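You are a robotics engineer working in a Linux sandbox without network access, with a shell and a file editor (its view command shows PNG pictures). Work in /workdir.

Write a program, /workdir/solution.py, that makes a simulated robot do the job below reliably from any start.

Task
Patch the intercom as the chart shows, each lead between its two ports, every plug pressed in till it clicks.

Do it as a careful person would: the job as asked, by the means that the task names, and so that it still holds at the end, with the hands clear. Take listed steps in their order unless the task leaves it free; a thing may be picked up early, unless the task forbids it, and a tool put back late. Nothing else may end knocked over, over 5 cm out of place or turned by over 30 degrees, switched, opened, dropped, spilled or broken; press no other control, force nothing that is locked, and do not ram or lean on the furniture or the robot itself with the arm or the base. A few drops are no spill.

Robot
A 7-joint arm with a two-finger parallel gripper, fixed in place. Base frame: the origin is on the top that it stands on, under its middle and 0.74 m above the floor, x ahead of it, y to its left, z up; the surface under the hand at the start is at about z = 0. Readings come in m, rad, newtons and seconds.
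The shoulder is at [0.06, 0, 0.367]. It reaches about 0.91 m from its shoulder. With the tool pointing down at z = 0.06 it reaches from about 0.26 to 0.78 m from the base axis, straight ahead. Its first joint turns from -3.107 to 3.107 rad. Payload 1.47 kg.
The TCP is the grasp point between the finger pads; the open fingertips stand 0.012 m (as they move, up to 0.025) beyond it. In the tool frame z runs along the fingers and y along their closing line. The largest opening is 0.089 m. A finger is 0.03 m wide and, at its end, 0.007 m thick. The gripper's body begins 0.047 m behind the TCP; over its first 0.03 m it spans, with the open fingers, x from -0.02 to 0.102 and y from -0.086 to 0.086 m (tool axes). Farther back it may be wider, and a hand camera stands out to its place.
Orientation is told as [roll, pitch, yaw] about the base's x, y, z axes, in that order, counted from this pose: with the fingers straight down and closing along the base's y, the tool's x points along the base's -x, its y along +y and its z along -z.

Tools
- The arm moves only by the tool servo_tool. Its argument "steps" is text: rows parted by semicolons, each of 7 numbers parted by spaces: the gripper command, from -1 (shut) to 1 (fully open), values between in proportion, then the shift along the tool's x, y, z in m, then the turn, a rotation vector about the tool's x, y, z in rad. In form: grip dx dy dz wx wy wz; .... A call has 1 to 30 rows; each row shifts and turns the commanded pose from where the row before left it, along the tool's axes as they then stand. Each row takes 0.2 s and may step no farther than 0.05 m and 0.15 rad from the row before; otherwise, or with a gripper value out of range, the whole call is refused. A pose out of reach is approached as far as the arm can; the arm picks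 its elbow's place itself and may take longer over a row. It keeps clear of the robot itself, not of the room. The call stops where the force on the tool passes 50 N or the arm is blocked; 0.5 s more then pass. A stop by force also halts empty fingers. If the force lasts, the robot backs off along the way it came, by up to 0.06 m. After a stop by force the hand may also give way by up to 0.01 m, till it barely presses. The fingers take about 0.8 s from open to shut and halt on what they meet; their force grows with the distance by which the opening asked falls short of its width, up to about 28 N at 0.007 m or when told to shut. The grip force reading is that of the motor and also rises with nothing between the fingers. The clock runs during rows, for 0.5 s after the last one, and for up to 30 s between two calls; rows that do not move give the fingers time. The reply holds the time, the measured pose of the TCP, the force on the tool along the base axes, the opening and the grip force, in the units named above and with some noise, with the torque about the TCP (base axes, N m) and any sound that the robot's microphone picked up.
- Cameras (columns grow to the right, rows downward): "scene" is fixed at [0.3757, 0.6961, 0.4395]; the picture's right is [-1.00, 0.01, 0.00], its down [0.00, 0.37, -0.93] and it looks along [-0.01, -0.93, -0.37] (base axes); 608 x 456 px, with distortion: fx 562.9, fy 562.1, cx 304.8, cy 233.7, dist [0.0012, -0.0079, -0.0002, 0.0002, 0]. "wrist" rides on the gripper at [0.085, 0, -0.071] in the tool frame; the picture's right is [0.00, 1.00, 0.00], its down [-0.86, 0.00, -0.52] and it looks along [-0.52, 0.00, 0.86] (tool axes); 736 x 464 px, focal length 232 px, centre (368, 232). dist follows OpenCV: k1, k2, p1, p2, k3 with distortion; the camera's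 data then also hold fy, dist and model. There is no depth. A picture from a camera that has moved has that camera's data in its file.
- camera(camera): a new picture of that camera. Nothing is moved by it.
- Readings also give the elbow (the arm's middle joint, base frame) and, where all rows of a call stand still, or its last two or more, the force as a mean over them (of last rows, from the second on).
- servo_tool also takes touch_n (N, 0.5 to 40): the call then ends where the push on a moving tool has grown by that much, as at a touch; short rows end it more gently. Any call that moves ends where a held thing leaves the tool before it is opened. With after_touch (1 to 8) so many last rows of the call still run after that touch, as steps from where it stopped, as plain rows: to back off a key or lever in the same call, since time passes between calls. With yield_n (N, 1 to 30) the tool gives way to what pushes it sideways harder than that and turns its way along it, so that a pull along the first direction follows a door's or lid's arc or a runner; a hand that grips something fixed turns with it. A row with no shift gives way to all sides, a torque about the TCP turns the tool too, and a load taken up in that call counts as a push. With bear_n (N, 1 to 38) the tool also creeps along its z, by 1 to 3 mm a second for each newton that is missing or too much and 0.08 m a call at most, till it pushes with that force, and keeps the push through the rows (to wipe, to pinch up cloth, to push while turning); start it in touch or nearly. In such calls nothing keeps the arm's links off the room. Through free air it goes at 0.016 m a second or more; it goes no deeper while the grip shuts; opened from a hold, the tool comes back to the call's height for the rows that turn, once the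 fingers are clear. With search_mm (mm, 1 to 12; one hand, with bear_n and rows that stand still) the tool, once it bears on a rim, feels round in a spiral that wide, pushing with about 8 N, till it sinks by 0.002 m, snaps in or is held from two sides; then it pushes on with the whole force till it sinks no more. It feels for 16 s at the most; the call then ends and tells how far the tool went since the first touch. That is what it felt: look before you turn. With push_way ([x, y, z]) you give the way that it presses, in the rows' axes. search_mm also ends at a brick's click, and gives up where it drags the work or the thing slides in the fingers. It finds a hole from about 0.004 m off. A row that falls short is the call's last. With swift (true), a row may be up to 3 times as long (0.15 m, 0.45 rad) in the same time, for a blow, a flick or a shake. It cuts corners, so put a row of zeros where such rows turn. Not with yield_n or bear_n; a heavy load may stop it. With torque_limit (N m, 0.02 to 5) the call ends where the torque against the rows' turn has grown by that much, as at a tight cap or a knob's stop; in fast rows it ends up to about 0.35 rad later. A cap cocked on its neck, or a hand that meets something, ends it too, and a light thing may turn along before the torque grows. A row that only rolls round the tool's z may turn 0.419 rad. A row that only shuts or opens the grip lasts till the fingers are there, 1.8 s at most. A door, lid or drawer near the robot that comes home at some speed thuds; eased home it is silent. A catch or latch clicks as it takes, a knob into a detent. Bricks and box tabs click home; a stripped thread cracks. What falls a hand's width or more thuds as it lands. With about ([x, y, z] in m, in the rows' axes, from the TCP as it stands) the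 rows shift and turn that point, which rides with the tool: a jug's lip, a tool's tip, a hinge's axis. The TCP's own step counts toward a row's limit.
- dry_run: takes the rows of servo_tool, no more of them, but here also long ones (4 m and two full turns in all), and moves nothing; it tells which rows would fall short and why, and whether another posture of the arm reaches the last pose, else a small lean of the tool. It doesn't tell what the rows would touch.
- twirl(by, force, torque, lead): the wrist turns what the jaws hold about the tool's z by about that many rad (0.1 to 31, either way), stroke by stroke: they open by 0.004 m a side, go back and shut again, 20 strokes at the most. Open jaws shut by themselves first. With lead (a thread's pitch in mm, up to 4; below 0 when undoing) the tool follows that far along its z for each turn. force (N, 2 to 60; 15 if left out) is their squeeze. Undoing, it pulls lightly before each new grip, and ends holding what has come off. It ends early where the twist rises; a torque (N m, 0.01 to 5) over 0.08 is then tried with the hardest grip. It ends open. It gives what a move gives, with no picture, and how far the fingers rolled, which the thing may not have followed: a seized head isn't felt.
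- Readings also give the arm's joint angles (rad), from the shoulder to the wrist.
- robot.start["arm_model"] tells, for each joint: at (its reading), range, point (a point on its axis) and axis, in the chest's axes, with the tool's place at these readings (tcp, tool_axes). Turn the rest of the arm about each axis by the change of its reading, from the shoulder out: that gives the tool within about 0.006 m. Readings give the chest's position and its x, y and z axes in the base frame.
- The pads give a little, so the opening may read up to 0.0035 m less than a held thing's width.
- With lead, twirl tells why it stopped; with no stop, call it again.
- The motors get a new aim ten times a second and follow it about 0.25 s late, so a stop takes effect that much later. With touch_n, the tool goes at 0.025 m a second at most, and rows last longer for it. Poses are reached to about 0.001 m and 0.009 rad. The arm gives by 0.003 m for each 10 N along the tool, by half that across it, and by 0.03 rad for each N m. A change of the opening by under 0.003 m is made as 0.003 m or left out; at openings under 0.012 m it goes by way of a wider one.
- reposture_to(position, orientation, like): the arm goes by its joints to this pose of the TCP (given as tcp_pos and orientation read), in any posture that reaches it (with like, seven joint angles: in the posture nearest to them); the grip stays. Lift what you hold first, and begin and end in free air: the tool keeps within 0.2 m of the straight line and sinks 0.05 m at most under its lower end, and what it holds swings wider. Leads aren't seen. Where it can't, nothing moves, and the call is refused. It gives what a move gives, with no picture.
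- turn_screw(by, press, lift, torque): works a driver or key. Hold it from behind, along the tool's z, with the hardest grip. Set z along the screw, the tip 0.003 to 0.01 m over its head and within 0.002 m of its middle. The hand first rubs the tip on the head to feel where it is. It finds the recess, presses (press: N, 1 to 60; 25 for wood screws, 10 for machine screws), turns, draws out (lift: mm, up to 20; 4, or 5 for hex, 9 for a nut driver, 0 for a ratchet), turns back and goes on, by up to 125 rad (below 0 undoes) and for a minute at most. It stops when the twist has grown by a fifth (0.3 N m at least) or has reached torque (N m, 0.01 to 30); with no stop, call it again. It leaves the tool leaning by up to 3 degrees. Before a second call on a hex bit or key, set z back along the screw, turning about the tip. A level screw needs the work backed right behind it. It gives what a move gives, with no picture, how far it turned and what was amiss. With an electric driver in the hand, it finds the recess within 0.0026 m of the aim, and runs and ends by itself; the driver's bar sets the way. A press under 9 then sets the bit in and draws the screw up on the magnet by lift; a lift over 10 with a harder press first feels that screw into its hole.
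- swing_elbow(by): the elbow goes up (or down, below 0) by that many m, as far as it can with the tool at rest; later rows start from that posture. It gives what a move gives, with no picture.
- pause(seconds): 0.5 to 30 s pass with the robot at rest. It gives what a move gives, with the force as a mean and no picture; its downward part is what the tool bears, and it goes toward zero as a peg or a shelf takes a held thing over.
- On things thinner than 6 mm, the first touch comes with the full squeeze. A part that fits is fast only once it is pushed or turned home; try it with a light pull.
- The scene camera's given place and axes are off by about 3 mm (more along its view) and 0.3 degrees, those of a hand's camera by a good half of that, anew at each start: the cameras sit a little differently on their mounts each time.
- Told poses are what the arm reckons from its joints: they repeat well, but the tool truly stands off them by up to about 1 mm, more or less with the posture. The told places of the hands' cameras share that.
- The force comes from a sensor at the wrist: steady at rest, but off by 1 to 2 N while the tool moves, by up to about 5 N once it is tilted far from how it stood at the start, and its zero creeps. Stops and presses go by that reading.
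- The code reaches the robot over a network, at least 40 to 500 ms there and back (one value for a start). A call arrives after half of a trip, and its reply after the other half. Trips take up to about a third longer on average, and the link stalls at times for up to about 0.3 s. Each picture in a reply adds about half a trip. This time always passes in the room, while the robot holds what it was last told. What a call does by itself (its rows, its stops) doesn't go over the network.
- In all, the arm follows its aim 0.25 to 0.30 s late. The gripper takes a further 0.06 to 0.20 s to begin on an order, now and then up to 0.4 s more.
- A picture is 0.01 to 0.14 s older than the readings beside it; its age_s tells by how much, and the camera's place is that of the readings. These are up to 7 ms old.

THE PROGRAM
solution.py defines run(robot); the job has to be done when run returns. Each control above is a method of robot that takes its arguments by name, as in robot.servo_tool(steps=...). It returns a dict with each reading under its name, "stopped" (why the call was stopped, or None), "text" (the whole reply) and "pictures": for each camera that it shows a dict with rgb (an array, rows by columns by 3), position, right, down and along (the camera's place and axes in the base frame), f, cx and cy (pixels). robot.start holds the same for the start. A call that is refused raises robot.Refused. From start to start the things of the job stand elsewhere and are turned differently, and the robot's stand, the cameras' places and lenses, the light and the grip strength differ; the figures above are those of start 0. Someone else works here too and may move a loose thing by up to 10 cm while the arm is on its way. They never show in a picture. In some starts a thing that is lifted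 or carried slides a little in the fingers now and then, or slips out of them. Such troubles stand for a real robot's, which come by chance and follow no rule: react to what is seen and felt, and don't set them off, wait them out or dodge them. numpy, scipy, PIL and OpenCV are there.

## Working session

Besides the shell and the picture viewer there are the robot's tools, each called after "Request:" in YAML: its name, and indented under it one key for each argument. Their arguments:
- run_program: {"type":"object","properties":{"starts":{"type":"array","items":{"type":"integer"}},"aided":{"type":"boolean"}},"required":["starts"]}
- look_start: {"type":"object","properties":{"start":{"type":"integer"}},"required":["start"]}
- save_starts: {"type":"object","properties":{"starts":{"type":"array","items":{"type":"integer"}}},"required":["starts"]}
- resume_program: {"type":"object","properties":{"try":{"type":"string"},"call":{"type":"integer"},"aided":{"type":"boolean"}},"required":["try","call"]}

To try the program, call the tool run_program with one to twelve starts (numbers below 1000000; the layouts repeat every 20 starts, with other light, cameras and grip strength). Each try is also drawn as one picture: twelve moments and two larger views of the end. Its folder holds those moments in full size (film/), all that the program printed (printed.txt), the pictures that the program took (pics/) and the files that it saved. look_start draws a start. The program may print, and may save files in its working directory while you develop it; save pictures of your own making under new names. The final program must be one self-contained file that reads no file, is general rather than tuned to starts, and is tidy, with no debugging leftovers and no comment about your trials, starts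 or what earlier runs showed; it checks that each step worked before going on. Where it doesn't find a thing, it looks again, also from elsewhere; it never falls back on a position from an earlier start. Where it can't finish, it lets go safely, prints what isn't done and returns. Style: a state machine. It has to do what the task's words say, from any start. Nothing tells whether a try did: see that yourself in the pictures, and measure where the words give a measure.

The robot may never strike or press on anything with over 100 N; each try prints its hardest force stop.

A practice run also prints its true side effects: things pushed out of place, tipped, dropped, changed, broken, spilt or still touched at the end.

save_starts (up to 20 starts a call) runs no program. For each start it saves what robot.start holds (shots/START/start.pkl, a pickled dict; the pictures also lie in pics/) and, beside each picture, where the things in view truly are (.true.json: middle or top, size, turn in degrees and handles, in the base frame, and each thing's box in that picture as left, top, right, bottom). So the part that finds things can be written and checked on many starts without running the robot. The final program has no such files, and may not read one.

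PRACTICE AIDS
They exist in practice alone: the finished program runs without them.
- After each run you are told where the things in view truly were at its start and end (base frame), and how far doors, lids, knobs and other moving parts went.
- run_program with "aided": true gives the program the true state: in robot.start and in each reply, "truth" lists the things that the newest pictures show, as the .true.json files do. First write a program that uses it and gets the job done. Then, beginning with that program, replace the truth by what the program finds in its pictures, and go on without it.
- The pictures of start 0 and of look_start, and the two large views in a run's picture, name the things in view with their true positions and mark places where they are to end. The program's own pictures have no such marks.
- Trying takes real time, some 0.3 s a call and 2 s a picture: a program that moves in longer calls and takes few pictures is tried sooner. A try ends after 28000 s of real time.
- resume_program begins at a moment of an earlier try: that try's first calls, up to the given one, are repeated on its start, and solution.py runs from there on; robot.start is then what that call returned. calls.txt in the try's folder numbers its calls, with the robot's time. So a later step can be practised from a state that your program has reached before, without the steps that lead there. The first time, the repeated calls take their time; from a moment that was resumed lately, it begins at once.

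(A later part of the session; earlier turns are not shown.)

View /workdir/dev/v.png

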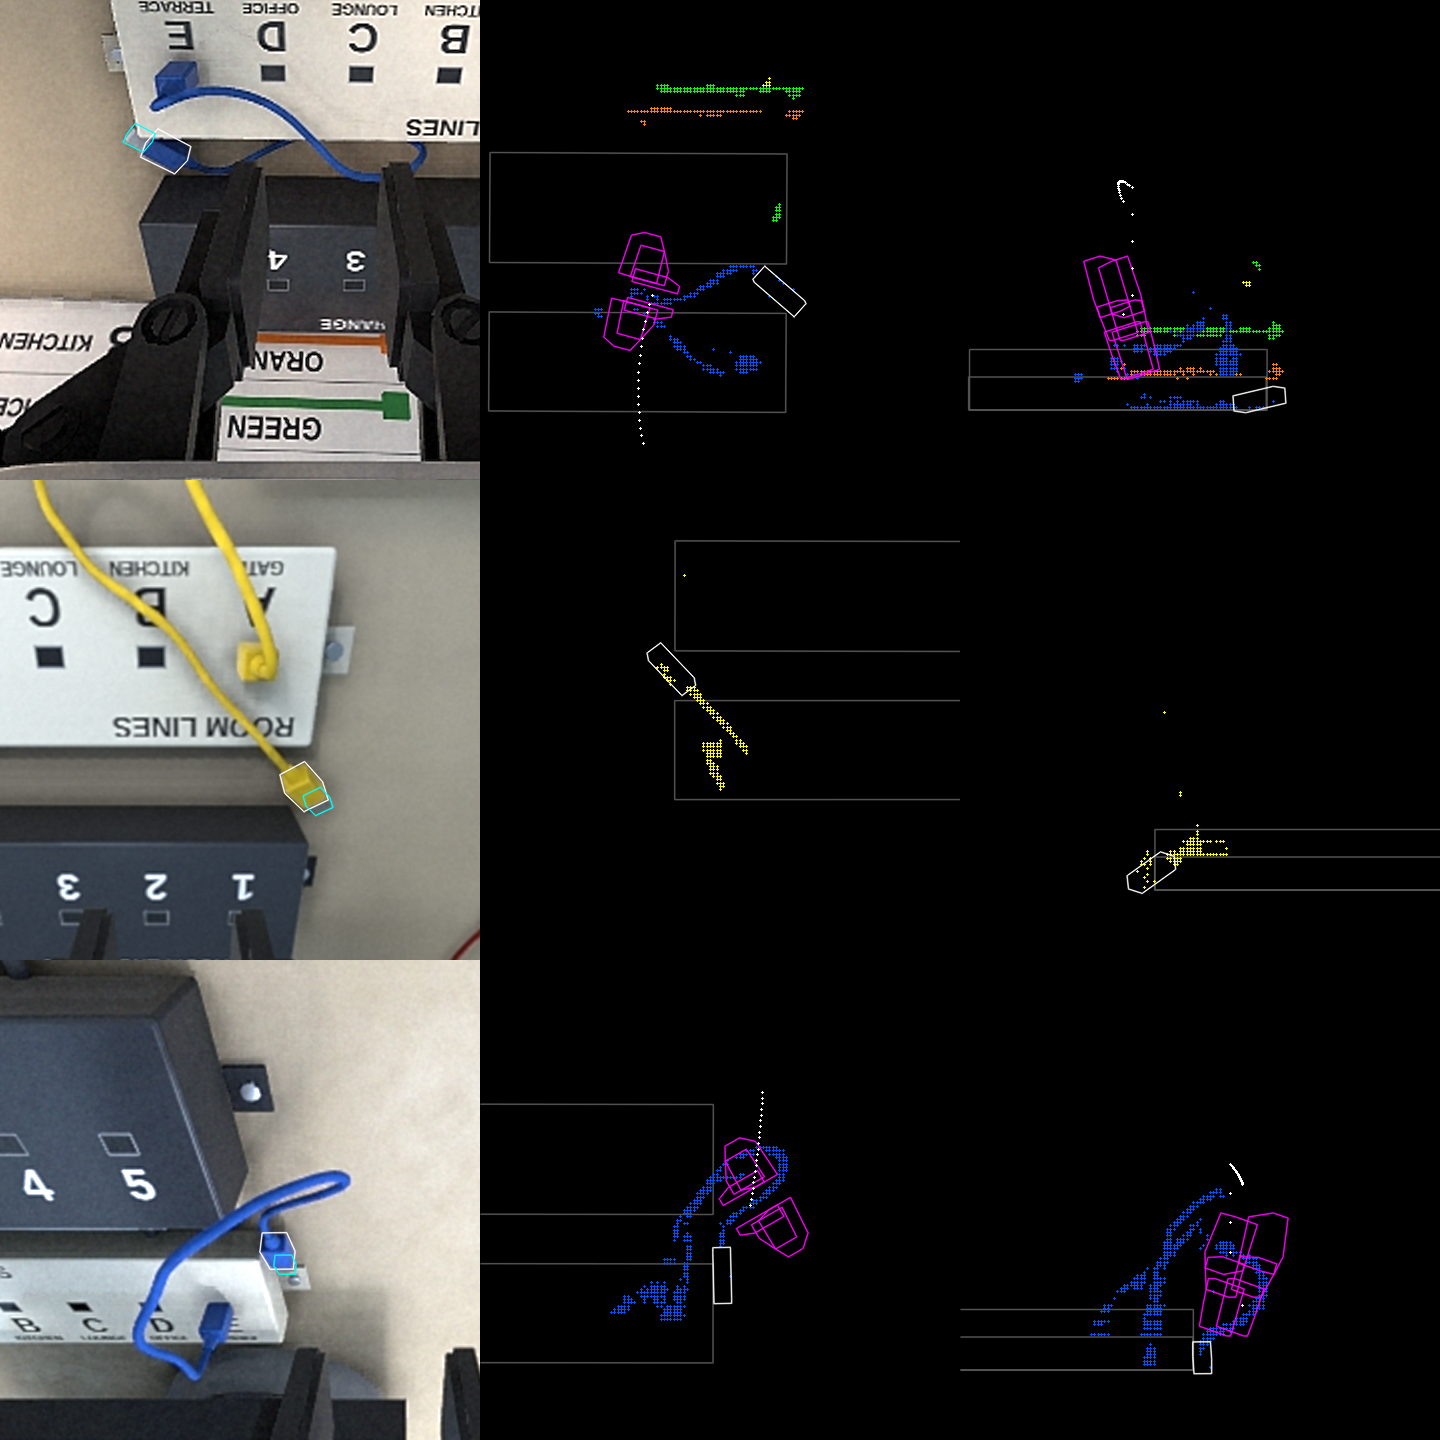

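```bash
cd /workdir; wc -l src/*.py; ls; ls runs | tail -20; cat dev/build.sh dev/mk.sh
```

```text
   124 src/a_geometry.py
   188 src/b_hand.py
    79 src/c_view.py
   218 src/d_site.py
   190 src/e_room.py
   291 src/f_plugs.py
   241 src/g_plans.py
    92 src/h_moves.py
   551 src/i_job.py
  1974 total
dev
pics
runs
shots
solution.py
src
src_v1
src_v2
src_v3
src_v4
start0
017_start1
017_start4
017_start7
017_start9
018_start1
018_start4
018_start7
018_start9
019_start9
020_start9
021_start1
021_start17
021_start4
021_start9
022_start1
022_start17
022_start4
022_start9
023_start9
024_start9
#!/bin/sh
cat /workdir/src/[a-y]_*.py "$@" > /workdir/solution.py && python3 -c "import ast;ast.parse(open('/workdir/solution.py').read())"
#!/bin/sh
# mk.sh LIMIT STOP_AT [state file]
cd /workdir; { echo; echo "LIMIT=${1:-3000}; STOP_AT=${2:-10}; PEEK=${PEEK:-0}"; if [ -n "$3" ]; then python3 -c "print('RESUME=%r'%open('$3','rb').read().hex())"; else echo "RESUME=None"; fi; } > dev/cfg.py
sh dev/build.sh dev/cfg.py dev/dbg.py
```

```bash
cd /workdir; cat src/a_geometry.py src/b_hand.py src/c_view.py
```

```text
"""Patches the intercom as its chart shows.

The wrist camera finds the two port boxes and reads the chart. Each plug is then located from
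several views, gripped from above, stood upright in the fingers against a wall of a box, and pressed
into its port till it clicks. Lengths are in metres, angles in radians.
"""
import collections
import copy
import enum
import functools
import itertools

import cv2
import numpy as np
from scipy import ndimage
from scipy.optimize import least_squares, linear_sum_assignment
from scipy.sparse.csgraph import dijkstra
from scipy.spatial.transform import Rotation

UP = np.array([0.0, 0.0, 1.0])
TOOL_AT_ZERO = np.diag([-1.0, 1.0, -1.0])


# ---------------------------------------------------------------------------------------- geometry

def unit(v):
    v = np.asarray(v, float)
    return v / np.maximum(np.linalg.norm(v, axis=-1, keepdims=True), 1e-12)


def turn(vector):
    return Rotation.from_rotvec(vector).as_matrix()


def turn_between(a, b):
    """Rotation vector, in the axes of a, that takes the orientation a to b."""
    return Rotation.from_matrix(a.T @ b).as_rotvec()


def heading(angle):
    return np.array([np.cos(angle), np.sin(angle), 0.0])


def bearing(v):
    return float(np.arctan2(v[1], v[0]))


def wrap(angle):
    return (angle + np.pi) % (2 * np.pi) - np.pi


def grid(*axes):
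    return np.array(list(itertools.product(*axes)), float)


def tool_axes(nose, back, slant):
    """Tool orientation whose fingers stand `slant` off a plug's nose, the camera on the side `back`."""
    z = np.cos(slant) * nose - np.sin(slant) * back
    x = np.sin(slant) * nose + np.cos(slant) * back
    return np.column_stack([x, np.cross(z, x), z])


def pointing_down(yaw, lean=0.0):
    """Fingers down and the camera toward `yaw`; a lean above zero lowers the camera."""
    return tool_axes(-UP, heading(yaw), lean)


def yaw_of(tools):
    """The turn about the vertical that is in tool orientations, whatever their lean."""
    quaternion = Rotation.from_matrix(tools @ pointing_down(0).T).as_quat()
    return wrap(2 * np.arctan2(quaternion[..., 2], quaternion[..., 3]))


def at_height(pose, height):
    return np.array([*pose[0][:2], height]), pose[1]


def stacked(poses):
    """The positions and the orientations of poses as two arrays."""
    return tuple(np.array(part) for part in zip(*poses))


class Block:
    """A cuboid: its middle, its axes as columns and its half sizes."""

    def __init__(self, middle, axes, half):
        self.middle, self.axes, self.half = np.asarray(middle, float), axes, np.asarray(half, float)

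    def point(self, local):
        return self.middle + np.asarray(local, float) @ self.axes.T

    def local(self, points):
        return (points - self.middle) @ self.axes

    def corners(self):
        return self.point(grid(*[(-h, h) for h in self.half]))

    def distance(self, points):
        beyond = np.abs(self.local(points)) - self.half
        return np.linalg.norm(np.maximum(beyond, 0), axis=-1) + np.minimum(beyond.max(-1), 0)

    def entry(self, origin, rays):
        """How far along each ray it enters the block; infinite where it misses."""
        start, way = self.local(origin), rays @ self.axes
        way = np.where(np.abs(way) < 1e-9, 1e-9, way)
        a, b = (-self.half - start) / way, (self.half - start) / way
        near, far = np.minimum(a, b).max(-1), np.maximum(a, b).min(-1)
        return np.where((near < far) & (near > 0), near, np.inf)


def best_of(score, guesses, spread, rounds=8, count=300, shrink=0.65):
    """Raises score(rows of parameters) by ever narrower random search from the best guesses."""
    random = np.random.default_rng(0)
    guesses = np.atleast_2d(np.asarray(guesses, float))
    values, spread = score(guesses), np.asarray(spread, float)
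    for _ in range(rounds):
        elite = np.argsort(-values)[:max(1, count // 25)]
        trials = guesses[random.choice(elite, count)] + spread * random.normal(size=(count, len(spread)))
        guesses = np.vstack([guesses[elite], trials])
        values = np.concatenate([values[elite], score(trials)])
        spread = spread * shrink
    return guesses[np.argmax(values)], float(values.max())


# ------------------------------------------------------------------------------------ hand and arm

FULL_OPENING = 0.089
FINGER_HALF_WIDTH = 0.015
FINGER_REACH = 0.025


def hand_parts(opening):
    """The hand as convex pieces in the tool frame: six of the fingers, then body, cap and camera."""
    inner = opening / 2
    joint_y = inner + 0.026
    joint_z = np.sqrt(0.055 ** 2 - (joint_y - 0.035) ** 2) - 0.091
    tip = joint_z + 0.061

    def prism(outline):
        return np.array([[side * x, y, z] for x, y, z in outline for side in (-1, 1)])

    finger = [
        prism([(.015, inner, tip), (.015, inner + .007, tip), (.016, inner + .009, tip - .02),
               (.016, inner + .012, tip - .045), (.016, inner, tip - .045)]),
        prism([(.012, inner + .004, tip - .036), (.012, inner + .018, tip - .036), (.01, joint_y + .008, joint_z + .004),
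               (.01, joint_y + .008, joint_z - .006), (.012, inner + .004, joint_z - .006)]),
        prism([(.01, joint_y + .008, joint_z + .004), (.008, joint_y + .02, joint_z - .012), (.008, .048, -.085),
               (.012, .012, -.08), (.012, inner + .004, joint_z)])]
    body = np.array([[sx * x, sy * y, z] for x, y, z in [(.024, .044, -.045), (.032, .046, -.09), (.036, .036, -.15)]
                     for sx in (-1, 1) for sy in (-1, 1)])
    cap = grid((-.059, -.036), (-.02, .02), (-.078, -.122))
    camera = np.array([[x, y, z] for x, z in [(.099, -.063), (.113, -.085), (.085, -.102), (.072, -.079)]
                       for y in (-.016, .016)])
    return finger + [part * [1, -1, 1] for part in finger] + [body, cap, camera]


@functools.lru_cache
def hand_cloud(opening):
    """Points all over the hand and the wrist, and how far each is to keep from things."""
    points, margins = [], []
    for index, part in enumerate(hand_parts(opening)):
        finger_end = index in (0, 3)
        cell = 0.008 if finger_end else 0.014
        spread = np.array([a + (b - a) * t for a, b in itertools.combinations(part, 2) for t in np.linspace(0, 1, 9)])
        spread = np.vstack([part, spread[np.unique(np.round(spread / cell), axis=0, return_index=True)[1]]])
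        points.append(spread)
        margins.append(np.full(len(spread), 0.002 if finger_end else 0.006))
    points.append(grid([0], [0], np.arange(-0.29, -0.15, 0.02)))
    margins.append(np.full(len(points[-1]), 0.052))
    return np.vstack(points), np.concatenate(margins)


class Chain:
    """The arm's joints: which poses it reaches with the elbow on top, and at which angles."""

    def __init__(self, start):
        model, chest = start["arm_model"], np.array(start["chest axes"], float)
        self.at, self.limits = np.array(model["at"], float), np.array(model["range"], float)
        self.points = np.array(model["point"]) @ chest + start["chest position"]
        self.tcp = np.array(model["tcp"]) @ chest + start["chest position"]
        self.axes = unit(np.array(model["axis"]) @ chest)
        self.tool = Rotation.from_matrix((np.array(model["tool_axes"]) @ chest).T).as_matrix()
        self.foot = self.points[0] * [1, 1, 0]

    def forward(self, angles):
        """TCP, tool axes, joint points and joint axes for rows of joint angles."""
        rotation, shift = np.tile(np.eye(3), (len(angles), 1, 1)), np.zeros((len(angles), 3))
        points, axes = [], []
        for point, axis, angle in zip(self.points, self.axes, (angles - self.at).T):
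            points.append(rotation @ point + shift)
            axes.append(rotation @ axis)
            rotation = rotation @ turn(angle[:, None] * axis)
            shift = points[-1] - rotation @ point
        return rotation @ self.tcp + shift, rotation @ self.tool, np.stack(points, 1), np.stack(axes, 1)

    def roll(self, positions, tools):
        """Roughly the last joint's angle at poses."""
        out = positions - 0.25 * tools[..., 2] - self.foot
        return wrap(np.arctan2(out[..., 1], out[..., 0]) - yaw_of(tools))

    def inverse(self, positions, tools):
        """Joint angles for poses, how far these stay inside their limits, and the joints' places."""
        out, free = positions - 0.25 * tools[:, :, 2] - self.foot, [0, 1, 3, 4, 5, 6]
        angles = np.tile([0, 0.4, 0, 2.2, 0, 0.9, 0], (len(positions), 1))
        angles[:, 0], angles[:, 6] = np.arctan2(out[:, 1], out[:, 0]), self.roll(positions, tools)
        for _ in range(40):
            tcp, tool, points, axes = self.forward(angles)
            error = np.hstack([positions - tcp, 0.3 * Rotation.from_matrix(tools @ tool.transpose(0, 2, 1)).as_rotvec()])
            if np.abs(error).max() < 2e-4:
                break
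            rates = np.concatenate([np.cross(axes, tcp[:, None] - points), 0.3 * axes], -1)[:, free]
            step = np.linalg.solve(rates @ rates.transpose(0, 2, 1) + 1e-4 * np.eye(6), rates @ error[..., None])[..., 0]
            angles[:, free] += step / np.maximum(1, np.abs(step).max(1, keepdims=True) / 0.3)
        angles[:, 6] = wrap(angles[:, 6])
        _, shoulder, _, elbow, forearm, wrist, flange = angles.T
        room = np.column_stack([angles - self.limits[:, 0], self.limits[:, 1] - angles, shoulder + 0.75, elbow - 0.55,
                                2.2 - np.abs(forearm), wrist - 0.05, 3.7 - np.abs(forearm + flange)])
        return angles, np.where(np.abs(error).max(1) < 2e-3, room.min(1), -1.0), points


class Arm:
    """The robot's controls, the pose that it was last told, and the sounds heard so far."""

    def __init__(self, robot):
        self.robot, self.chain, self.grip = robot, Chain(robot.start), 1.0
        self.clicks = self.pops = 0
        self.note(robot.start)
        self.aim = self.position, self.axes

    def note(self, reply):
        self.reply, self.position = reply, np.array(reply["tcp_pos"], float)
        self.axes = Rotation.from_euler("xyz", reply["orientation"]).as_matrix() @ TOOL_AT_ZERO
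        self.opening, self.force = reply["gripper_width"], np.array(reply["wrist_force"], float)
        self.angles, self.torque = np.array(reply["joint angles"], float), np.array(reply["torque"], float)
        heard = str(reply.get("heard"))
        self.clicks += "snap" in heard or "click" in heard
        self.pops += "pop" in heard

    def rows(self, poses, step, swivel):
        """Rows from the aim through the poses, each with the pose at which it ends."""
        (position, axes), rows = self.aim, []
        for goal, goal_axes in poses:
            shift, twist = goal - position, turn_between(axes, goal_axes)
            count = int(np.ceil(max(np.linalg.norm(shift) / step, np.linalg.norm(twist) / swivel, 1) - 1e-6))
            for _ in range(count):
                row = [self.grip, *(shift / count @ axes), *(twist / count)]
                position, axes = position + shift / count, axes @ turn(twist / count)
                rows.append((" ".join(f"{value:.6f}" for value in row), (position, axes)))
        return rows

    def follow(self, poses, step=0.03, swivel=0.065, **options):
        """Goes through the poses; true if nothing stopped it."""
        rows = self.rows(poses, step, swivel)
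        for first in range(0, len(rows), 30):
            part = rows[first:first + 30]
            self.note(self.robot.servo_tool(steps="; ".join(text for text, _ in part), **options))
            self.aim = part[-1][1]
            give = 0.006 + 0.002 * np.linalg.norm(self.force)
            astray = np.linalg.norm(self.position - self.aim[0]) > give or np.linalg.norm(turn_between(self.axes, self.aim[1])) > 0.08
            if self.reply["stopped"] or astray or "bear_n" in options:
                self.aim = self.position, self.axes
                return False
        return True

    def shift(self, by, **options):
        return self.follow([(self.aim[0] + by, self.aim[1])], **options)

    def rest(self):
        """Stands still, so that the force is read as a mean; that force."""
        self.follow([self.aim] * 3)
        return self.force

    def felt_something(self):
        """Whether the last move was ended by a force or by the loss of what was held."""
        return any(word in (self.reply["stopped"] or "") for word in ("force", "left", "blocked"))

    def set_jaws(self, opening):
        """The opening for the moves to come."""
        self.grip = float(np.clip(2 * opening / FULL_OPENING - 1, -1, 1))

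    def jaws(self, opening):
        self.set_jaws(opening)
        return self.follow([self.aim])

    def bear_down(self, force, **options):
        """Creeps straight down till it pushes with a force."""
        self.follow([self.aim] * (3 if options else 10), bear_n=force, push_way=(-UP @ self.aim[1]).tolist(), **options)

    def reposture(self, pose, like):
        """Goes by the joints to a pose, in the posture nearest to the given one."""
        orientation = Rotation.from_matrix(pose[1] @ TOOL_AT_ZERO).as_euler("xyz")
        try:
            self.note(self.robot.reposture_to(position=pose[0].tolist(), orientation=orientation.tolist(),
                                              like=np.clip(like, *self.chain.limits.T).tolist()))
        except self.robot.Refused:
            return False
        self.aim = self.position, self.axes
        return not self.reply["stopped"]

    def swing(self, postures, pose):
        """Goes by the joints through postures, of which the last is given more exactly as a pose."""
        stops = np.vstack([np.linspace(a, b, 2 + int(abs(b[0] - a[0]) / 0.9))[1:] for a, b in zip([self.angles, *postures], postures)])
        poses = list(zip(*self.chain.forward(stops)[:2]))
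        return all(self.reposture(*stop) for stop in zip(poses[:-1] + [pose], stops))

    def picture(self):
        reply = self.robot.camera(camera="wrist")
        if "tcp_pos" in reply:
            self.note(reply)
        return View(reply["pictures"]["wrist"], self.position, self.axes, self.opening)


# ---------------------------------------------------------------------------------------- pictures

# Hue (degrees), the hue's leeway and the saturation from which a pixel counts as of that colour.
COLOURS = {"red": (356, 15, 0.40), "orange": (23, 12, 0.46), "yellow": (49, 14, 0.44),
           "green": (135, 45, 0.27), "blue": (222, 22, 0.40)}


def ramp(value, width):
    return np.clip(0.5 + value / width, 0, 1)


class View:
    """One picture of the wrist camera."""

    def __init__(self, picture, tcp, axes, opening):
        self.rgb = np.asarray(picture["rgb"])[..., :3].astype(np.float32)
        self.grey = self.rgb.mean(-1)
        self.f, self.centre = picture["f"], np.array([picture["cx"], picture["cy"]])
        self.told_position = np.array(picture["position"], float)
        self.told_axes = Rotation.from_matrix(np.array([picture[k] for k in ("right", "down", "along")]).T).as_matrix()
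        self.tcp, self.tool = tcp, axes
        self.remount(np.zeros(6))
        covered = np.zeros(self.grey.shape, np.uint8)
        for part in hand_parts(opening)[:7]:
            pixels, depth = self.project(tcp + part @ axes.T)
            pixels = pixels[depth > 0.008]
            cv2.fillConvexPoly(covered, cv2.convexHull(np.clip(pixels, -4000, 4000).astype(np.int32)), 1)
        self.hand = covered
        self.clear = 1 - cv2.dilate(covered, np.ones((13, 13), np.uint8)).astype(np.float32)

    def remount(self, mount):
        """Corrects the told pose by the camera's shift and turn on its mount."""
        self.position = self.told_position + self.told_axes @ mount[:3]
        self.axes = self.told_axes @ turn(mount[3:])

    def project(self, points):
        local = (points - self.position) @ self.axes
        depth = local[..., 2]
        return self.centre + self.f * local[..., :2] / np.maximum(depth, 1e-3)[..., None], depth

    def rays(self, pixels):
        plane = (np.asarray(pixels, float) - self.centre) / self.f
        return np.concatenate([plane, np.ones_like(plane[..., :1])], -1) @ self.axes.T

    def sample(self, image, points):
        """Values of an image at an array (rows, columns, 3) of points; zero outside of it."""
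        pixels = np.clip(self.project(points)[0], -10, 5000).astype(np.float32)
        return cv2.remap(image, pixels, None, cv2.INTER_LINEAR)

    def pick(self, image, points):
        """Values of an image at the pixels nearest to any number of points; zero outside of it."""
        pixels, depth = self.project(points)
        column, row = np.clip(np.round(pixels) + 1, 0, np.array(image.shape[::-1]) + 1).astype(int).T
        return np.pad(image, 1)[row, column] * (depth > 0.01)

    def flatten(self, image, corner, column_step, row_step, size):
        """The image as it lies on a plane: pixel (column, row) is at corner plus so many steps."""
        lens = np.array([[self.f, 0, self.centre[0]], [0, self.f, self.centre[1]], [0, 0, 1]])
        mapping = lens @ self.axes.T @ np.column_stack([column_step, row_step, corner - self.position])
        flat = cv2.warpPerspective(image, mapping, size, flags=cv2.INTER_LINEAR | cv2.WARP_INVERSE_MAP)
        flat[mapping[2, 0] * np.arange(size[0]) + mapping[2, 1] * np.arange(size[1])[:, None] + mapping[2, 2] < 0.01] = 0
        return flat

    def sort_colours(self, white):
        """Works out how much each pixel is of each lead's colour."""
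        balanced = cv2.GaussianBlur(self.rgb, (0, 0), 0.6) * (white.mean() / white).astype(np.float32)
        hue, saturation, value = cv2.split(cv2.cvtColor(balanced, cv2.COLOR_RGB2HSV))
        saturation = saturation * value / (value + 10)
        self.colour = {}
        for name, (middle, leeway, least) in COLOURS.items():
            off = np.abs((hue - middle + 180) % 360 - 180)
            self.colour[name] = ramp(leeway - off, 6) * ramp(saturation - least, 0.24) * ramp(value - 16, 12)
        self.coloured = np.maximum.reduce(list(self.colour.values()))

    def blank(self, image, block):
        """Clears an image of this view's size where a block shows."""
        cv2.fillConvexPoly(image, cv2.convexHull(self.project(block.corners())[0].astype(np.int32)), 0)
```

```bash
cd /workdir; cat src/e_room.py src/f_plugs.py
```

```text
# ------------------------------------------------------------------------- what the hand must avoid

STAND = [Block([-0.105, 0.043, 0.085], np.eye(3), [0.245, 0.174, 0.015]),
         Block([0.03, 0, 0.035], np.eye(3), [0.11, 0.08, 0.035])]
WALL_BEHIND = 0.33
LOOKING_OPENING = 0.03
CABLE_LENGTH = 0.30
# Half sizes of the space over the boxes that cables take: most of them, and their standing loops too.
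CABLES, LOOPS = (0.13, 0.16, 0.115), (0.15, 0.2, 0.17)
# High postures for detours; a joint given as nan goes on as it would without the detour.
DRAWN_IN = np.array([np.nan, -0.49, 0, 2.46, 0, 1.17, np.nan])
UPPER_ARM_UPRIGHT = np.array([np.nan, 0, np.nan, 1.9, 0, 1.2, np.nan])


class Site:
    """The table and what stands on it, as far as it is known."""

    def __init__(self, chain):
        self.chain, self.boxes, self.chart = chain, [], None
        self.seated = {}

    def chart_blocks(self):
        if self.chart is None:
            return []
        foot, axes = self.chart * [1, 1, 0], turn(self.chart[2] * UP)
        return [Block(foot + axes @ on_chart(0, 0.152), axes @ turn([0, CHART_LEAN, 0]), [0.002, 0.21, 0.153]),
                Block(foot + axes @ [0.097, 0, 0], axes, [0.097, 0.21, 0.003])]

    def opaque(self):
        return self.boxes + STAND + self.chart_blocks()[:1]

    def first_hit(self, origin, rays):
        """How far along each ray it meets the table or something opaque."""
        table = origin[2] / np.maximum(-rays[:, 2], 1e-3)
        return np.minimum.reduce([table] + [block.entry(origin, rays) for block in self.opaque()])

    def hidden(self, origin, points, slack):
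        """Whether something opaque stands before each point, by more than the slack."""
        distance, rays = np.linalg.norm(points - origin, axis=1), unit(points - origin)
        return np.any([block.entry(origin, rays) < distance - slack for block in self.opaque()], 0)

    def seated_blocks(self, colour=None):
        return [Block(self.boxes[b].ports[port], self.boxes[b].axes, [0.007, 0.008, 0.038])
                for (b, port), lead in self.seated.items() if colour in (None, lead)]

    def tall_things(self):
        """Blocks that the arm's links could touch, each with a margin."""
        if self.chart is None:
            return [(Block([0, 0, 0], np.eye(3), [2, 2, 0.27]), 0)]
        exchange = self.boxes[1]
        wall = Block(exchange.point([WALL_BEHIND + 0.2, 0, 0]), exchange.axes, [0.2, 1.5, 1.5])
        return [(self.chart_blocks()[0], 0.007), (wall, 0.005)]

    def obstacles(self, above=None):
        """Blocks with margins; with `above`, also that space over the boxes and a layer over the table."""
        found = self.tall_things() + [(block, 0.003) for block in STAND + self.chart_blocks()[1:]]
        found.append((Block(self.chain.foot + 0.27 * UP, np.eye(3), [0, 0, 0.15]), 0.066))
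        for box in self.boxes:
            found += [(box, 0), (Block(box.middle * [1, 1, 0], box.axes, [0.012, 0.156, 0.007]), 0)]
        found += [(block, 0) for block in self.seated_blocks()]
        if above:
            found.append((Block([0, 0, 0], np.eye(3), [2, 2, 0.04]), 0))
            if self.boxes:
                found.append((Block(self.between_boxes(), self.boxes[0].axes, above if self.seated else (*CABLES[:2], 0.065)), 0))
        return found

    def between_boxes(self):
        return (self.boxes[0].middle + self.boxes[1].middle) / 2 * [1, 1, 0]

    def clearance(self, positions, tools, cloud, above=None):
        """For each pose of the tool, how much room is left beyond the margins."""
        local, margins = cloud
        points = positions[:, None] + local @ tools.transpose(0, 2, 1)
        room = (points[..., 2] - np.maximum(margins - 0.002, 0)).min(1) + 0.0003
        for block, margin in self.obstacles(above):
            near = block.distance(points[:, ::8]).min(1) < margin + 0.09
            if near.any():
                room[near] = np.minimum(room[near], (block.distance(points[near]) - margins).min(1) - margin)
        return room

    def links_clear(self, joints, spare):
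        """Whether the forearm and the wrist keep off everything, for rows of the joints' places."""
        links = np.stack([joints[:, 5], joints[:, 6], (joints[:, 3] + 2 * joints[:, 5]) / 3], 1)
        return np.all([block.distance(links).min(1) > min(margin, 0.035) + spare for block, margin in self.obstacles()], 0)

    def reachable(self, positions, tools, spare=0.04):
        """Whether the arm reaches each pose with its links clear, and its joint angles there."""
        angles, room, joints = self.chain.inverse(positions, tools)
        return (room > spare) & self.links_clear(joints, 0.06), angles

    def levels(self, pose, cloud, above=CABLES):
        """The heights, from the pose's own up, at which the hand over it is clear of the cables."""
        heights = pose[0][2] + np.arange(0, 0.3, 0.01)
        positions = np.array([[*pose[0][:2], height] for height in heights])
        return heights[self.clearance(positions, np.tile(pose[1], (len(heights), 1, 1)), cloud, above) > -0.001]

    def swing_is_clear(self, postures, cloud, above=CABLES):
        """Whether nothing is in the way of the joints going evenly from each posture to the next."""
        angles = np.vstack([np.linspace(a, b, 2 + int(np.abs((b - a) * [3, 3, 2, 2, 1, 1, 1]).max() / 0.15))
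                            for a, b in zip(postures, postures[1:])])
        positions, tools, joints, _ = self.chain.forward(angles)
        allowed = min(self.clearance(positions[:1], tools[:1], cloud)[0], 0) - 0.006
        return self.links_clear(joints[1:], 0.045).all() and self.clearance(positions, tools, cloud, above).min() > allowed

    def swing(self, start, goal, above):
        """Postures that take the empty hand from a posture to a pose or to over it, and where they end; or None."""
        cloud = hand_cloud(LOOKING_OPENING)
        poses = [at_height(goal, height) for height in self.levels(goal, cloud, above)[:17:4]]
        good, ends = self.reachable(*stacked(poses), 0.02) if poses else ([], [])
        detours = [(), ((DRAWN_IN, 0.5),), ((DRAWN_IN, 0), (DRAWN_IN, 1)), ((UPPER_ARM_UPRIGHT, 0),)]
        for _, index, number in sorted((index + 2.5 * number, index, number) for index in np.flatnonzero(good) for number in range(4)):
            postures = [np.where(np.isnan(shape), start + t * (ends[index] - start), shape) for shape, t in detours[number]]
            if self.swing_is_clear([start, *postures, ends[index]], cloud, above):
                return [*postures, ends[index]], poses[index]
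        return None

    def crossing(self, start, goal, sweep, bulge):
        """Poses along an arc round the robot, with the hand turning by `sweep`."""
        (a, a_axes), (b, b_axes), foot = start, goal, self.chain.foot
        yaws = yaw_of(a_axes), yaw_of(b_axes)
        leans = [turn_between(pointing_down(yaw), axes) for yaw, axes in zip(yaws, (a_axes, b_axes))]
        polar = np.array([[np.linalg.norm((p - foot)[:2]), bearing(p - foot), p[2]] for p in (a, b)])
        count = 2 + int(max((np.linalg.norm(b - a) + 2 * abs(bulge)) / 0.03, abs(sweep) / 0.125,
                            np.linalg.norm(leans[1] - leans[0]) / 0.125))
        poses = []
        for t in np.linspace(0, 1, count)[1:]:
            radius, angle, z = polar[0] + t * (polar[1] - polar[0])
            poses.append((foot + (radius + bulge * np.sin(np.pi * t)) * heading(angle) + z * UP,
                          pointing_down(yaws[0] + t * sweep) @ turn(leans[0] + t * (leans[1] - leans[0]))))
        return poses

    def carriage(self, start, goal, cloud, last_joint, tether, extra_height, above):
        """Poses that take what is held up from start and across to over the goal without a touch, or None.

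        A tether (a point and a length) keeps the way low where a cable would be drawn taut."""
        def reined(pose):
            if tether is None:
                return pose
            spare = max(tether[1], np.linalg.norm(lifted[0] - tether[0])) ** 2 - np.sum((pose[0] - tether[0])[:2] ** 2)
            return at_height(pose, min(pose[0][2], tether[0][2] + np.sqrt(spare) if spare > 0 else 0))

        short, lifted = wrap(yaw_of(goal[1]) - yaw_of(start[1])), at_height(start, start[0][2] + 0.03)
        upright = start[0], pointing_down(yaw_of(start[1]))
        ways = grid((0, 0.03, 0.06, 0.1, 0.15, 0.22), (short, short - np.copysign(2 * np.pi, short)), (0, 0.06, -0.08), (0, 1))
        lowest = [self.levels(pose, cloud)[:1] for pose in (upright, start, goal)]
        for more, sweep, bulge, leaning in ways[np.argsort(np.abs(ways) @ [1, 0.01, 0.5, 0.07])]:
            if not len(lowest[int(leaning)]) or not len(lowest[2]):
                continue
            heights = np.array([max(lowest[int(leaning)][0], lifted[0][2]), lowest[2][0]]) + extra_height
            heights = np.maximum(heights, heights.min() + more)
            top = at_height(start if leaning else upright, heights[0])
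            rise = self.crossing(lifted, reined(top), 0, 0)
            across = [reined(pose) for pose in self.crossing(top, at_height(goal, heights[1]), sweep, bulge)]
            if self.clearance(*stacked(across), cloud, above).min() < -0.003 or self.clearance(*stacked(rise), cloud).min() < -0.003:
                continue
            good, angles = self.reachable(*stacked(rise + across), -0.09)
            if good.all() and np.abs(np.diff(angles[:, 6], prepend=last_joint)).max() < 2.5:
                return [lifted] + rise + across
        return None

    def viewpoints(self, target, distance, half_size, now, earlier=(), toward=None, yaw=None):
        """Poses of the tool from which the camera sees the target past the fingers, the best first."""
        yaw, free = (yaw_of(now[1]), True) if yaw is None else (yaw, False)
        options = grid(np.radians(np.arange(0, 360, 30)), np.radians([36, 24, 8]),
                       yaw + np.radians([0, -30, 30, -60, 60, -90, 90, -135, 135, 180]), [1, 1.15, 1.35, 1.6, 2])
        azimuth, off, yaws, factor = options.T
        sight = np.column_stack([np.sin(off) * np.cos(yaw + azimuth), np.sin(off) * np.sin(yaw + azimuth), np.cos(off)])
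        ahead = np.arctan2(-sight[:, 0] * np.cos(yaws) - sight[:, 1] * np.sin(yaws), sight[:, 2])
        leeway = np.maximum(0.4 - half_size / (distance * factor), 0)
        lean = np.clip(0, -ahead - 0.19 - leeway, -ahead - 0.19 + leeway)
        tools = turn(yaws[:, None] * UP) @ turn(lean[:, None] * [0, 1, 0]) @ pointing_down(0)
        cameras = target + sight * distance * factor[:, None]
        positions = cameras - tools @ [0.085, 0, -0.071]
        cost = 1.5 * (factor - 1) + 0.3 * np.abs(yaws - yaw) + 0.3 * np.abs(lean) - 0.6 * off
        cost += 0.5 * np.linalg.norm(positions - now[0], axis=1)
        cost += 0.1 * free * np.abs(self.chain.roll(positions, tools) - self.chain.roll(*now))
        for position in earlier:
            cost += 2.0 * np.maximum(0, 1 - np.arccos(np.clip(sight @ unit(position - target), -1, 1))) ** 2
        if toward is not None:
            cost += 3.0 * np.linalg.norm(sight - toward, axis=1)
        for block in self.opaque():
            cost += 2.0 * np.isfinite(block.entry(target + 0.006 * sight, sight))
        cloud, order = hand_cloud(LOOKING_OPENING), np.argsort(cost)
        for chunk in np.array_split(order, len(order) // 60):
            chunk = chunk[self.clearance(positions[chunk], tools[chunk], cloud, LOOPS) > 0]
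            if len(chunk):
                for index in chunk[self.reachable(positions[chunk], tools[chunk], 0.12)[0]]:
                    yield positions[index], tools[index]


# ------------------------------------------------------------------------------------ plugs and cables

NOSE_LENGTH = 0.014
BODY_MIDDLE = -0.0125
BODY_HALF = np.array([0.008, 0.007, 0.0125])
CABLE_RADIUS = 0.0022
PIVOT_BEHIND, PIVOT_ABOVE = 0.019, 0.003


class Plug:
    """A plug's pose: the origin is where its nose leaves the body, z along the nose, x across the wide side."""

    def __init__(self, origin, axes):
        self.origin, self.axes, self.nose = origin, axes, axes[:, 2]
        self.middle, self.tip = origin + BODY_MIDDLE * self.nose, origin + NOSE_LENGTH * self.nose
        self.block = Block(origin - 0.0105 * self.nose, axes, [0.008, 0.007, 0.0245])

    def carried(self, position, axes):
        """The plug that is at this pose in a tool frame."""
        return Plug(position + axes @ self.origin, axes @ self.axes)


class Grip:
    """How a plug sits in the fingers: the point (x, z) of the tool about which it turns, its slant off the fingers
    toward the camera, whether they span its wide side, and to which side (1 or -1) it slanted when it was taken."""

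    def __init__(self, pivot, slant, wide, side):
        self.pivot, self.slant, self.wide, self.side = np.asarray(pivot, float), slant, wide, side

    def plug(self):
        """The plug in the tool frame."""
        front, across, nose = turn([0, self.slant, 0]).T
        origin = np.array([self.pivot[0], 0, self.pivot[1]]) + PIVOT_BEHIND * nose - self.side * PIVOT_ABOVE * front
        return Plug(origin, np.column_stack([across, -front, nose] if self.wide else [front, across, nose]))

    def at(self, slant):
        return Grip(self.pivot, slant, self.wide, self.side)

    def lip(self, side):
        """The edge of the nose's tip toward the camera (1) or away from it (-1), in the tool frame."""
        return self.plug().tip + side * (0.004 if self.wide else 0.0058) * turn([0, self.slant, 0])[:, 0]

    def moved(self, by):
        """The grip with the plug shifted by a vector of the tool frame."""
        return Grip(self.pivot + by[::2], self.slant, self.wide, self.side)

    def slid(self, along):
        return self.moved(along * self.plug().nose)


def cloud_with(held):
    """The hand's points and margins together with those of a plug in it."""
    points, margins = hand_cloud(0.016)
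    return np.vstack([points, held.block.corners()]), np.append(margins, np.zeros(8))


def nose_axes(yaw, rise, roll):
    """Axes of plugs whose noses head toward `yaw`; with no rise and no roll they lie on a wide face."""
    lying = np.array([[0, 0, 1.0], [1, 0, 0], [0, 1, 0]])
    return Rotation.from_euler("ZYX", np.column_stack([yaw, -rise, roll])).as_matrix() @ lying


def lying_axes(yaw):
    return nose_axes([yaw], np.zeros(1), [0])[0]


class Patch:
    """The pixels of a view round a spot: their rays, how far they are of one colour, and what they count for."""

    def __init__(self, view, colour, spot, cell, visible):
        sight = unit(spot - view.position)
        across = unit(np.cross(sight, view.axes[:, 0]))
        disc = grid(*[np.arange(-0.034, 0.0341, cell)] * 2)
        points = spot + disc[np.linalg.norm(disc, axis=1) < 0.034] @ np.array([across, np.cross(sight, across)])
        value, coloured = (view.sample(image, points[None])[0] for image in (view.colour[colour], view.coloured))
        weight = visible(view, points) * (1 - (coloured - value))
        kept = weight > 0.05
        self.camera, self.rays = view.position, unit(points[kept] - view.position).astype(np.float32)
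        self.value, self.weight = value[kept], weight[kept].astype(np.float32)
        self.area, self.blur = (100 * cell) ** 2, float(max(cell, 2.0 * view.project(spot)[1] / view.f))

    def cover(self, middles, axes):
        """For each pose of a plug, how far its coloured parts and its bare nose cover each pixel."""
        offset = self.camera - (middles - BODY_MIDDLE * axes[:, :, 2])
        ways = axes.transpose(2, 0, 1)
        way, moment = ((rows.astype(np.float32) @ self.rays.T) for rows in (ways, np.cross(ways, offset)))
        (x, y, z), slope = np.abs(way), 1 / np.sqrt(1.0001 - way ** 2)

        def part(width, height, back, front, rounding):
            middle, half = (back + front) / 2, (front - back) / 2 - rounding
            width, height = width - rounding, height - rounding
            gaps = (np.abs(moment[0] + middle * way[1]) - height * z - half * y,
                    np.abs(moment[1] - middle * way[0]) - width * z - half * x,
                    np.abs(moment[2]) - width * y - height * x)
            return ramp(rounding - np.maximum.reduce([gap * scale for gap, scale in zip(gaps, slope)]), self.blur)

        body = part(0.008, 0.007, -0.025, 0, 0.002)
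        tail = np.maximum(part(0.0036, 0.0036, -0.035, -0.02, 0.0036), part(0.002, 0.002, -0.041, -0.02, 0.002))
        nose = part(0.0058, 0.004, 0, 0.014, 0.0005)
        nose = nose * np.where((offset * ways[2]).sum(1)[:, None] > 0, np.float32(1), 1 - body)
        return np.maximum(body, tail) * (1 - nose), nose

    def gain(self, middles, axes):
        """How much better a plug at each pose explains the pixels than none does, in square centimetres."""
        coloured, nose = self.cover(middles, axes)
        return (coloured @ (self.weight * (2 * self.value - 1)) - 0.5 * nose @ (self.weight * self.value)) * self.area

    def misses(self, plug):
        return (self.cover(plug.middle[None], plug.axes[None])[0][0] - self.value) * np.sqrt(self.weight)

    def support(self, plug):
        """The area of the plug that is in sight, and the gain from it."""
        pose = plug.middle[None], plug.axes[None]
        return self.cover(*pose)[0][0] @ self.weight * self.area, self.gain(*pose)[0]


def refined(misses, start, steps):
    """Least squares from `start` over the values that have a step; the cost and the values."""
    moves = np.diag(steps)[np.flatnonzero(steps)]
    fit = least_squares(lambda change: misses(start + (change - 10) @ moves).astype(float), np.full(len(moves), 10.0),
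                        diff_step=0.01, max_nfev=15)
    return fit.cost, start + (fit.x - 10) @ moves


def plug_spots(views, colour, site):
    """Points at which the views show something of this colour as thick as a plug, the likeliest first."""
    depths = [cv2.distanceTransform(np.uint8(view.colour[colour] * view.clear > 0.5), cv2.DIST_L2, 5) for view in views]
    lifts, trials, lows = np.arange(0.007, 0.09, 0.003), [], []
    for view, depth in zip(views, depths):
        pixels = np.argwhere((depth > 1.9) & (depth >= cv2.dilate(depth, np.ones((7, 7)))))[:, ::-1]
        rays = unit(view.rays(pixels))
        reach = site.first_hit(view.position, rays)
        thick = depth[pixels[:, 1], pixels[:, 0]] / view.f * reach * (rays @ view.axes[:, 2])
        kept = (rays[:, 2] < -0.2) & (thick > 0.004)
        kept &= np.all([block.entry(view.position, rays) > reach for block in site.chart_blocks()[:1] + site.seated_blocks(colour)], 0)
        along = reach[kept, None] + lifts / rays[kept, 2:]
        trials.append((view.position + along[..., None] * rays[kept, None]).reshape(-1, 3))
        lows.append(np.tile(lifts, kept.sum()))
    points, score = np.vstack(trials), -3.0 * np.concatenate(lows)
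    if not len(points):
        return []
    for view, depth in zip(views, depths):
        own, any_colour, clear, thick = (view.pick(image, points) for image in (view.colour[colour], view.coloured, view.clear, depth))
        thick = thick * view.project(points)[1] / view.f
        known = clear * (1 - (any_colour - own)) * (1 - site.hidden(view.position, points, 0.008))
        score += known * (np.clip(thick / 0.003 - 1.1, -1.1, 1.2) - 2 * ramp(thick - 0.013, 0.004))
    for block in site.seated_blocks(colour):
        score[block.distance(points) < 0.006] = -1
    spots = []
    while len(spots) < 5 and score.max() > 0.15:
        spots.append(points[np.argmax(score)])
        score[np.linalg.norm(points - spots[-1], axis=1) < 0.014] = -1
    return spots


def fit_plug(views, colour, spot, site, taken):
    """The plug round a spot whose outline suits the views best, or None; `taken` are blocks of other plugs."""
    outline = np.vstack([grid(*[(-h, h) for h in BODY_HALF]), grid((-.0058, .0058), (-.004, .004), [0.0265])])
    hollows = np.vstack([box.ports for box in site.boxes]) - 0.007 * UP

    def visible(view, points):
        rays = unit(points - view.position)
        free = np.all([np.isinf(block.entry(view.position, rays)) for block in taken], 0)
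        return view.pick(view.clear, points) * free * ~site.hidden(view.position, points, 0.012)

    def sunk(middles, axes):
        points = middles[:, None] + outline @ axes.transpose(0, 2, 1)
        height = np.minimum.reduce([points[..., 2]] + [box.distance(points) for box in site.boxes])
        tips = middles + (NOSE_LENGTH - BODY_MIDDLE) * axes[:, :, 2]
        in_port = np.linalg.norm(tips[:, None] - hollows, axis=-1).min(1) < 0.007
        height[in_port & (axes[:, 2, 2] < -0.9), 8:] = 0
        return np.maximum(-height - 0.0005, 0)

    def score(rows):
        middles, axes = rows[:, :3], nose_axes(*rows[:, 3:].T)
        return sum(patch.gain(middles, axes) for patch in rough) - 150 * sunk(middles, axes).sum(1)

    def plug_at(row):
        axes = nose_axes(*row[3:, None])[0]
        return Plug(row[:3] - BODY_MIDDLE * axes[:, 2], axes)

    def misses(row):
        plug = plug_at(row)
        return np.concatenate([patch.misses(plug) for patch in fine] + [3000 * sunk(plug.middle[None], plug.axes[None])[0]])

    rough = [Patch(view, colour, spot, 0.002, visible) for view in views]
    turns = grid(np.radians(np.arange(0, 360, 20)), np.radians([-85, -65, -45, -20, 0, 25, 55]), np.radians([0, 45]))
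    guess, gain = best_of(score, np.hstack([np.tile(spot, (len(turns), 1)), turns]), [.003, .003, .002, .2, .2, .3], 7, 150)
    if gain < 4:
        return None
    fine = [Patch(view, colour, guess[:3], 0.0009, visible) for view in views]
    fits = [refined(misses, guess + [0, 0, 0, 0, 0, roll], [.001, .001, .001, .05, .05, .1]) for roll in (0, np.pi / 2)]
    if abs(guess[4]) < 0.3 and guess[2] < 0.013:
        cost, row = refined(misses, np.array([*guess[:2], BODY_HALF[1], guess[3], 0, 0]), [.001, .001, 0, .05, 0, 0])
        fits.append((cost - 6 * len(views), row))
    plug = plug_at(min(fits, key=lambda fit: fit[0])[1])
    areas, gains = np.array([patch.support(plug) for patch in fine]).T
    return plug if (areas > 2.5).sum() >= 2 and gains.sum() > 0.62 * areas.sum() else None


def find_plugs(views, colour, site, near):
    """The loose plugs of this colour that the views show round a point."""
    plugs, taken = [], site.seated_blocks(colour)
    for spot in plug_spots(views, colour, site):
        if len(taken) < 2 and np.linalg.norm(spot - near) < 0.08 and all(block.distance(spot) > 0.003 for block in taken):
            plug = fit_plug(views, colour, spot, site, taken)
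            if plug:
                plugs.append(plug)
                taken.append(plug.block)
    return plugs


def fit_held(view, colour, grips):
    """The one of the grips at which a view shows the held plug's colour end at its nose; None if it shows no such edge."""
    contrast = []
    for grip in grips:
        side = -1 if grip.slant < -0.9 else 1
        face = grid([side * BODY_HALF[int(grip.wide)]], (-0.003, 0, 0.003), np.arange(-0.0055, 0.006, 0.001))
        points = view.tcp + (grip.plug().origin + face @ turn([0, grip.slant, 0]).T) @ view.tool.T
        contrast.append(-2 * np.mean(view.sample(view.colour[colour], points[None])[0] * np.sign(face[:, 2])))
    return grips[np.argmax(contrast)] if max(contrast) > 0.4 else None


def shift_seen(views, colour, plug, site, ways):
    """How far along the given ways the views show the plug from where it should be; None if it is not there."""
    def visible(view, points):
        return view.pick(view.clear, points) * ~site.hidden(view.position, points, 0.012)

    def moved(amounts):
        return Plug(plug.origin + amounts @ ways, plug.axes)

    patches = [Patch(view, colour, plug.middle, 0.0009, visible) for view in views]
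    _, amounts = refined(lambda row: np.concatenate([patch.misses(moved(row)) for patch in patches] + [row / 0.003]),
                         np.zeros(len(ways)), [0.001] * len(ways))
    area, gain = np.sum([patch.support(moved(amounts)) for patch in patches], 0)
    return amounts if gain >= 0.05 * area else None


def clutter(views, site, plugs, around, reach, top):
    """By colour, the points round a place at which the views show leads besides the given plugs.

    What a pixel shows is put as low as the views allow, so that their rays do not meet in empty air."""
    steps = np.arange(-reach, reach, 0.003)
    points = around * [1, 1, 0] + grid(steps, steps, np.arange(0.002, top, 0.003))
    kept = np.all([block.distance(points) > 0 for block in site.opaque()] + [site.chart_blocks()[0].distance(points) > 0.008], 0)
    points, denials = points[kept], np.zeros(kept.sum(), int)
    for view in views:
        empty = view.pick(view.clear * (cv2.dilate(view.coloured, np.ones((3, 3))) < 0.45), points) > 0
        empty[empty] = ~site.hidden(view.position, points[empty], 0.002)
        kept = denials + empty <= len(views) // 6
        points, denials = points[kept], (denials + empty)[kept]
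    shown = np.array([[view.pick(cv2.dilate(view.colour[name], np.ones((3, 3))), points) > 0.45 for name in COLOURS] for view in views])
    shown &= np.array([(view.pick(view.clear, points) > 0) & ~site.hidden(view.position, points, 0.002) for view in views])[:, None]
    lift = np.minimum.reduce([points[:, 2]] + [box.distance(points) for box in site.boxes])
    fresh, label = [np.ones(view.grey.shape, np.uint8) for view in views], np.full(len(points), -1)
    for view, image in zip(views, fresh):
        for plug in plugs:
            view.blank(image, plug.block)
    screened = (lift < 0.0045) & np.any([plug.block.distance(points) < 0.01 for plug in plugs], 0)
    for low, high in ((0, 0.0045), (0.0045, 0.015), (0.015, 0.03), (0.03, top)):
        votes = sum(seen * view.pick(image, points) for seen, view, image in zip(shown, views, fresh))
        found = (lift > low) & (lift <= high) & (votes.max(0) - 3 * denials >= 2 - screened)
        label[found] = votes.argmax(0)[found]
        for view, image in zip(views, fresh):
            for pixel in np.round(view.project(points[found])[0]).astype(int).tolist():
                cv2.circle(image, pixel, 3, 0, -1)
    return {name: points[label == index] for index, name in enumerate(COLOURS)}


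def along_cable(plug, points):
    """Points spaced along a plug's cable, each with the length of cable up to the plug and the way there."""
    nodes = np.vstack([plug.origin - 0.035 * plug.nose, points[np.unique(np.round(points / 0.011), axis=0, return_index=True)[1]]])
    gaps = np.linalg.norm(nodes[:, None] - nodes, axis=-1)
    costs, before = dijkstra(gaps + 30 * np.maximum(gaps - 0.018, 0), indices=0, return_predecessors=True)
    lengths = np.zeros(len(nodes))
    for index in np.argsort(costs)[1:]:
        lengths[index] = lengths[before[index]] + gaps[index, before[index]]
        yield nodes[index], lengths[index], nodes[before[index]] - nodes[index]


def busy(views, site, points, width):
    """How much of any lead shows round each point in the latest view that sees it; one half where none does."""
    found = np.full(len(points), 0.5)
    for view in views:
        distance = cv2.distanceTransform(np.uint8(view.coloured < 0.5), cv2.DIST_L2, 3)
        seen = (view.pick(view.clear, points) > 0) & ~site.hidden(view.position, points, 0.004)
        apart = view.pick(distance, points) * view.project(points)[1] / view.f
        found[seen] = np.clip(1 - apart / width, 0, 1)[seen]
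    return found
```

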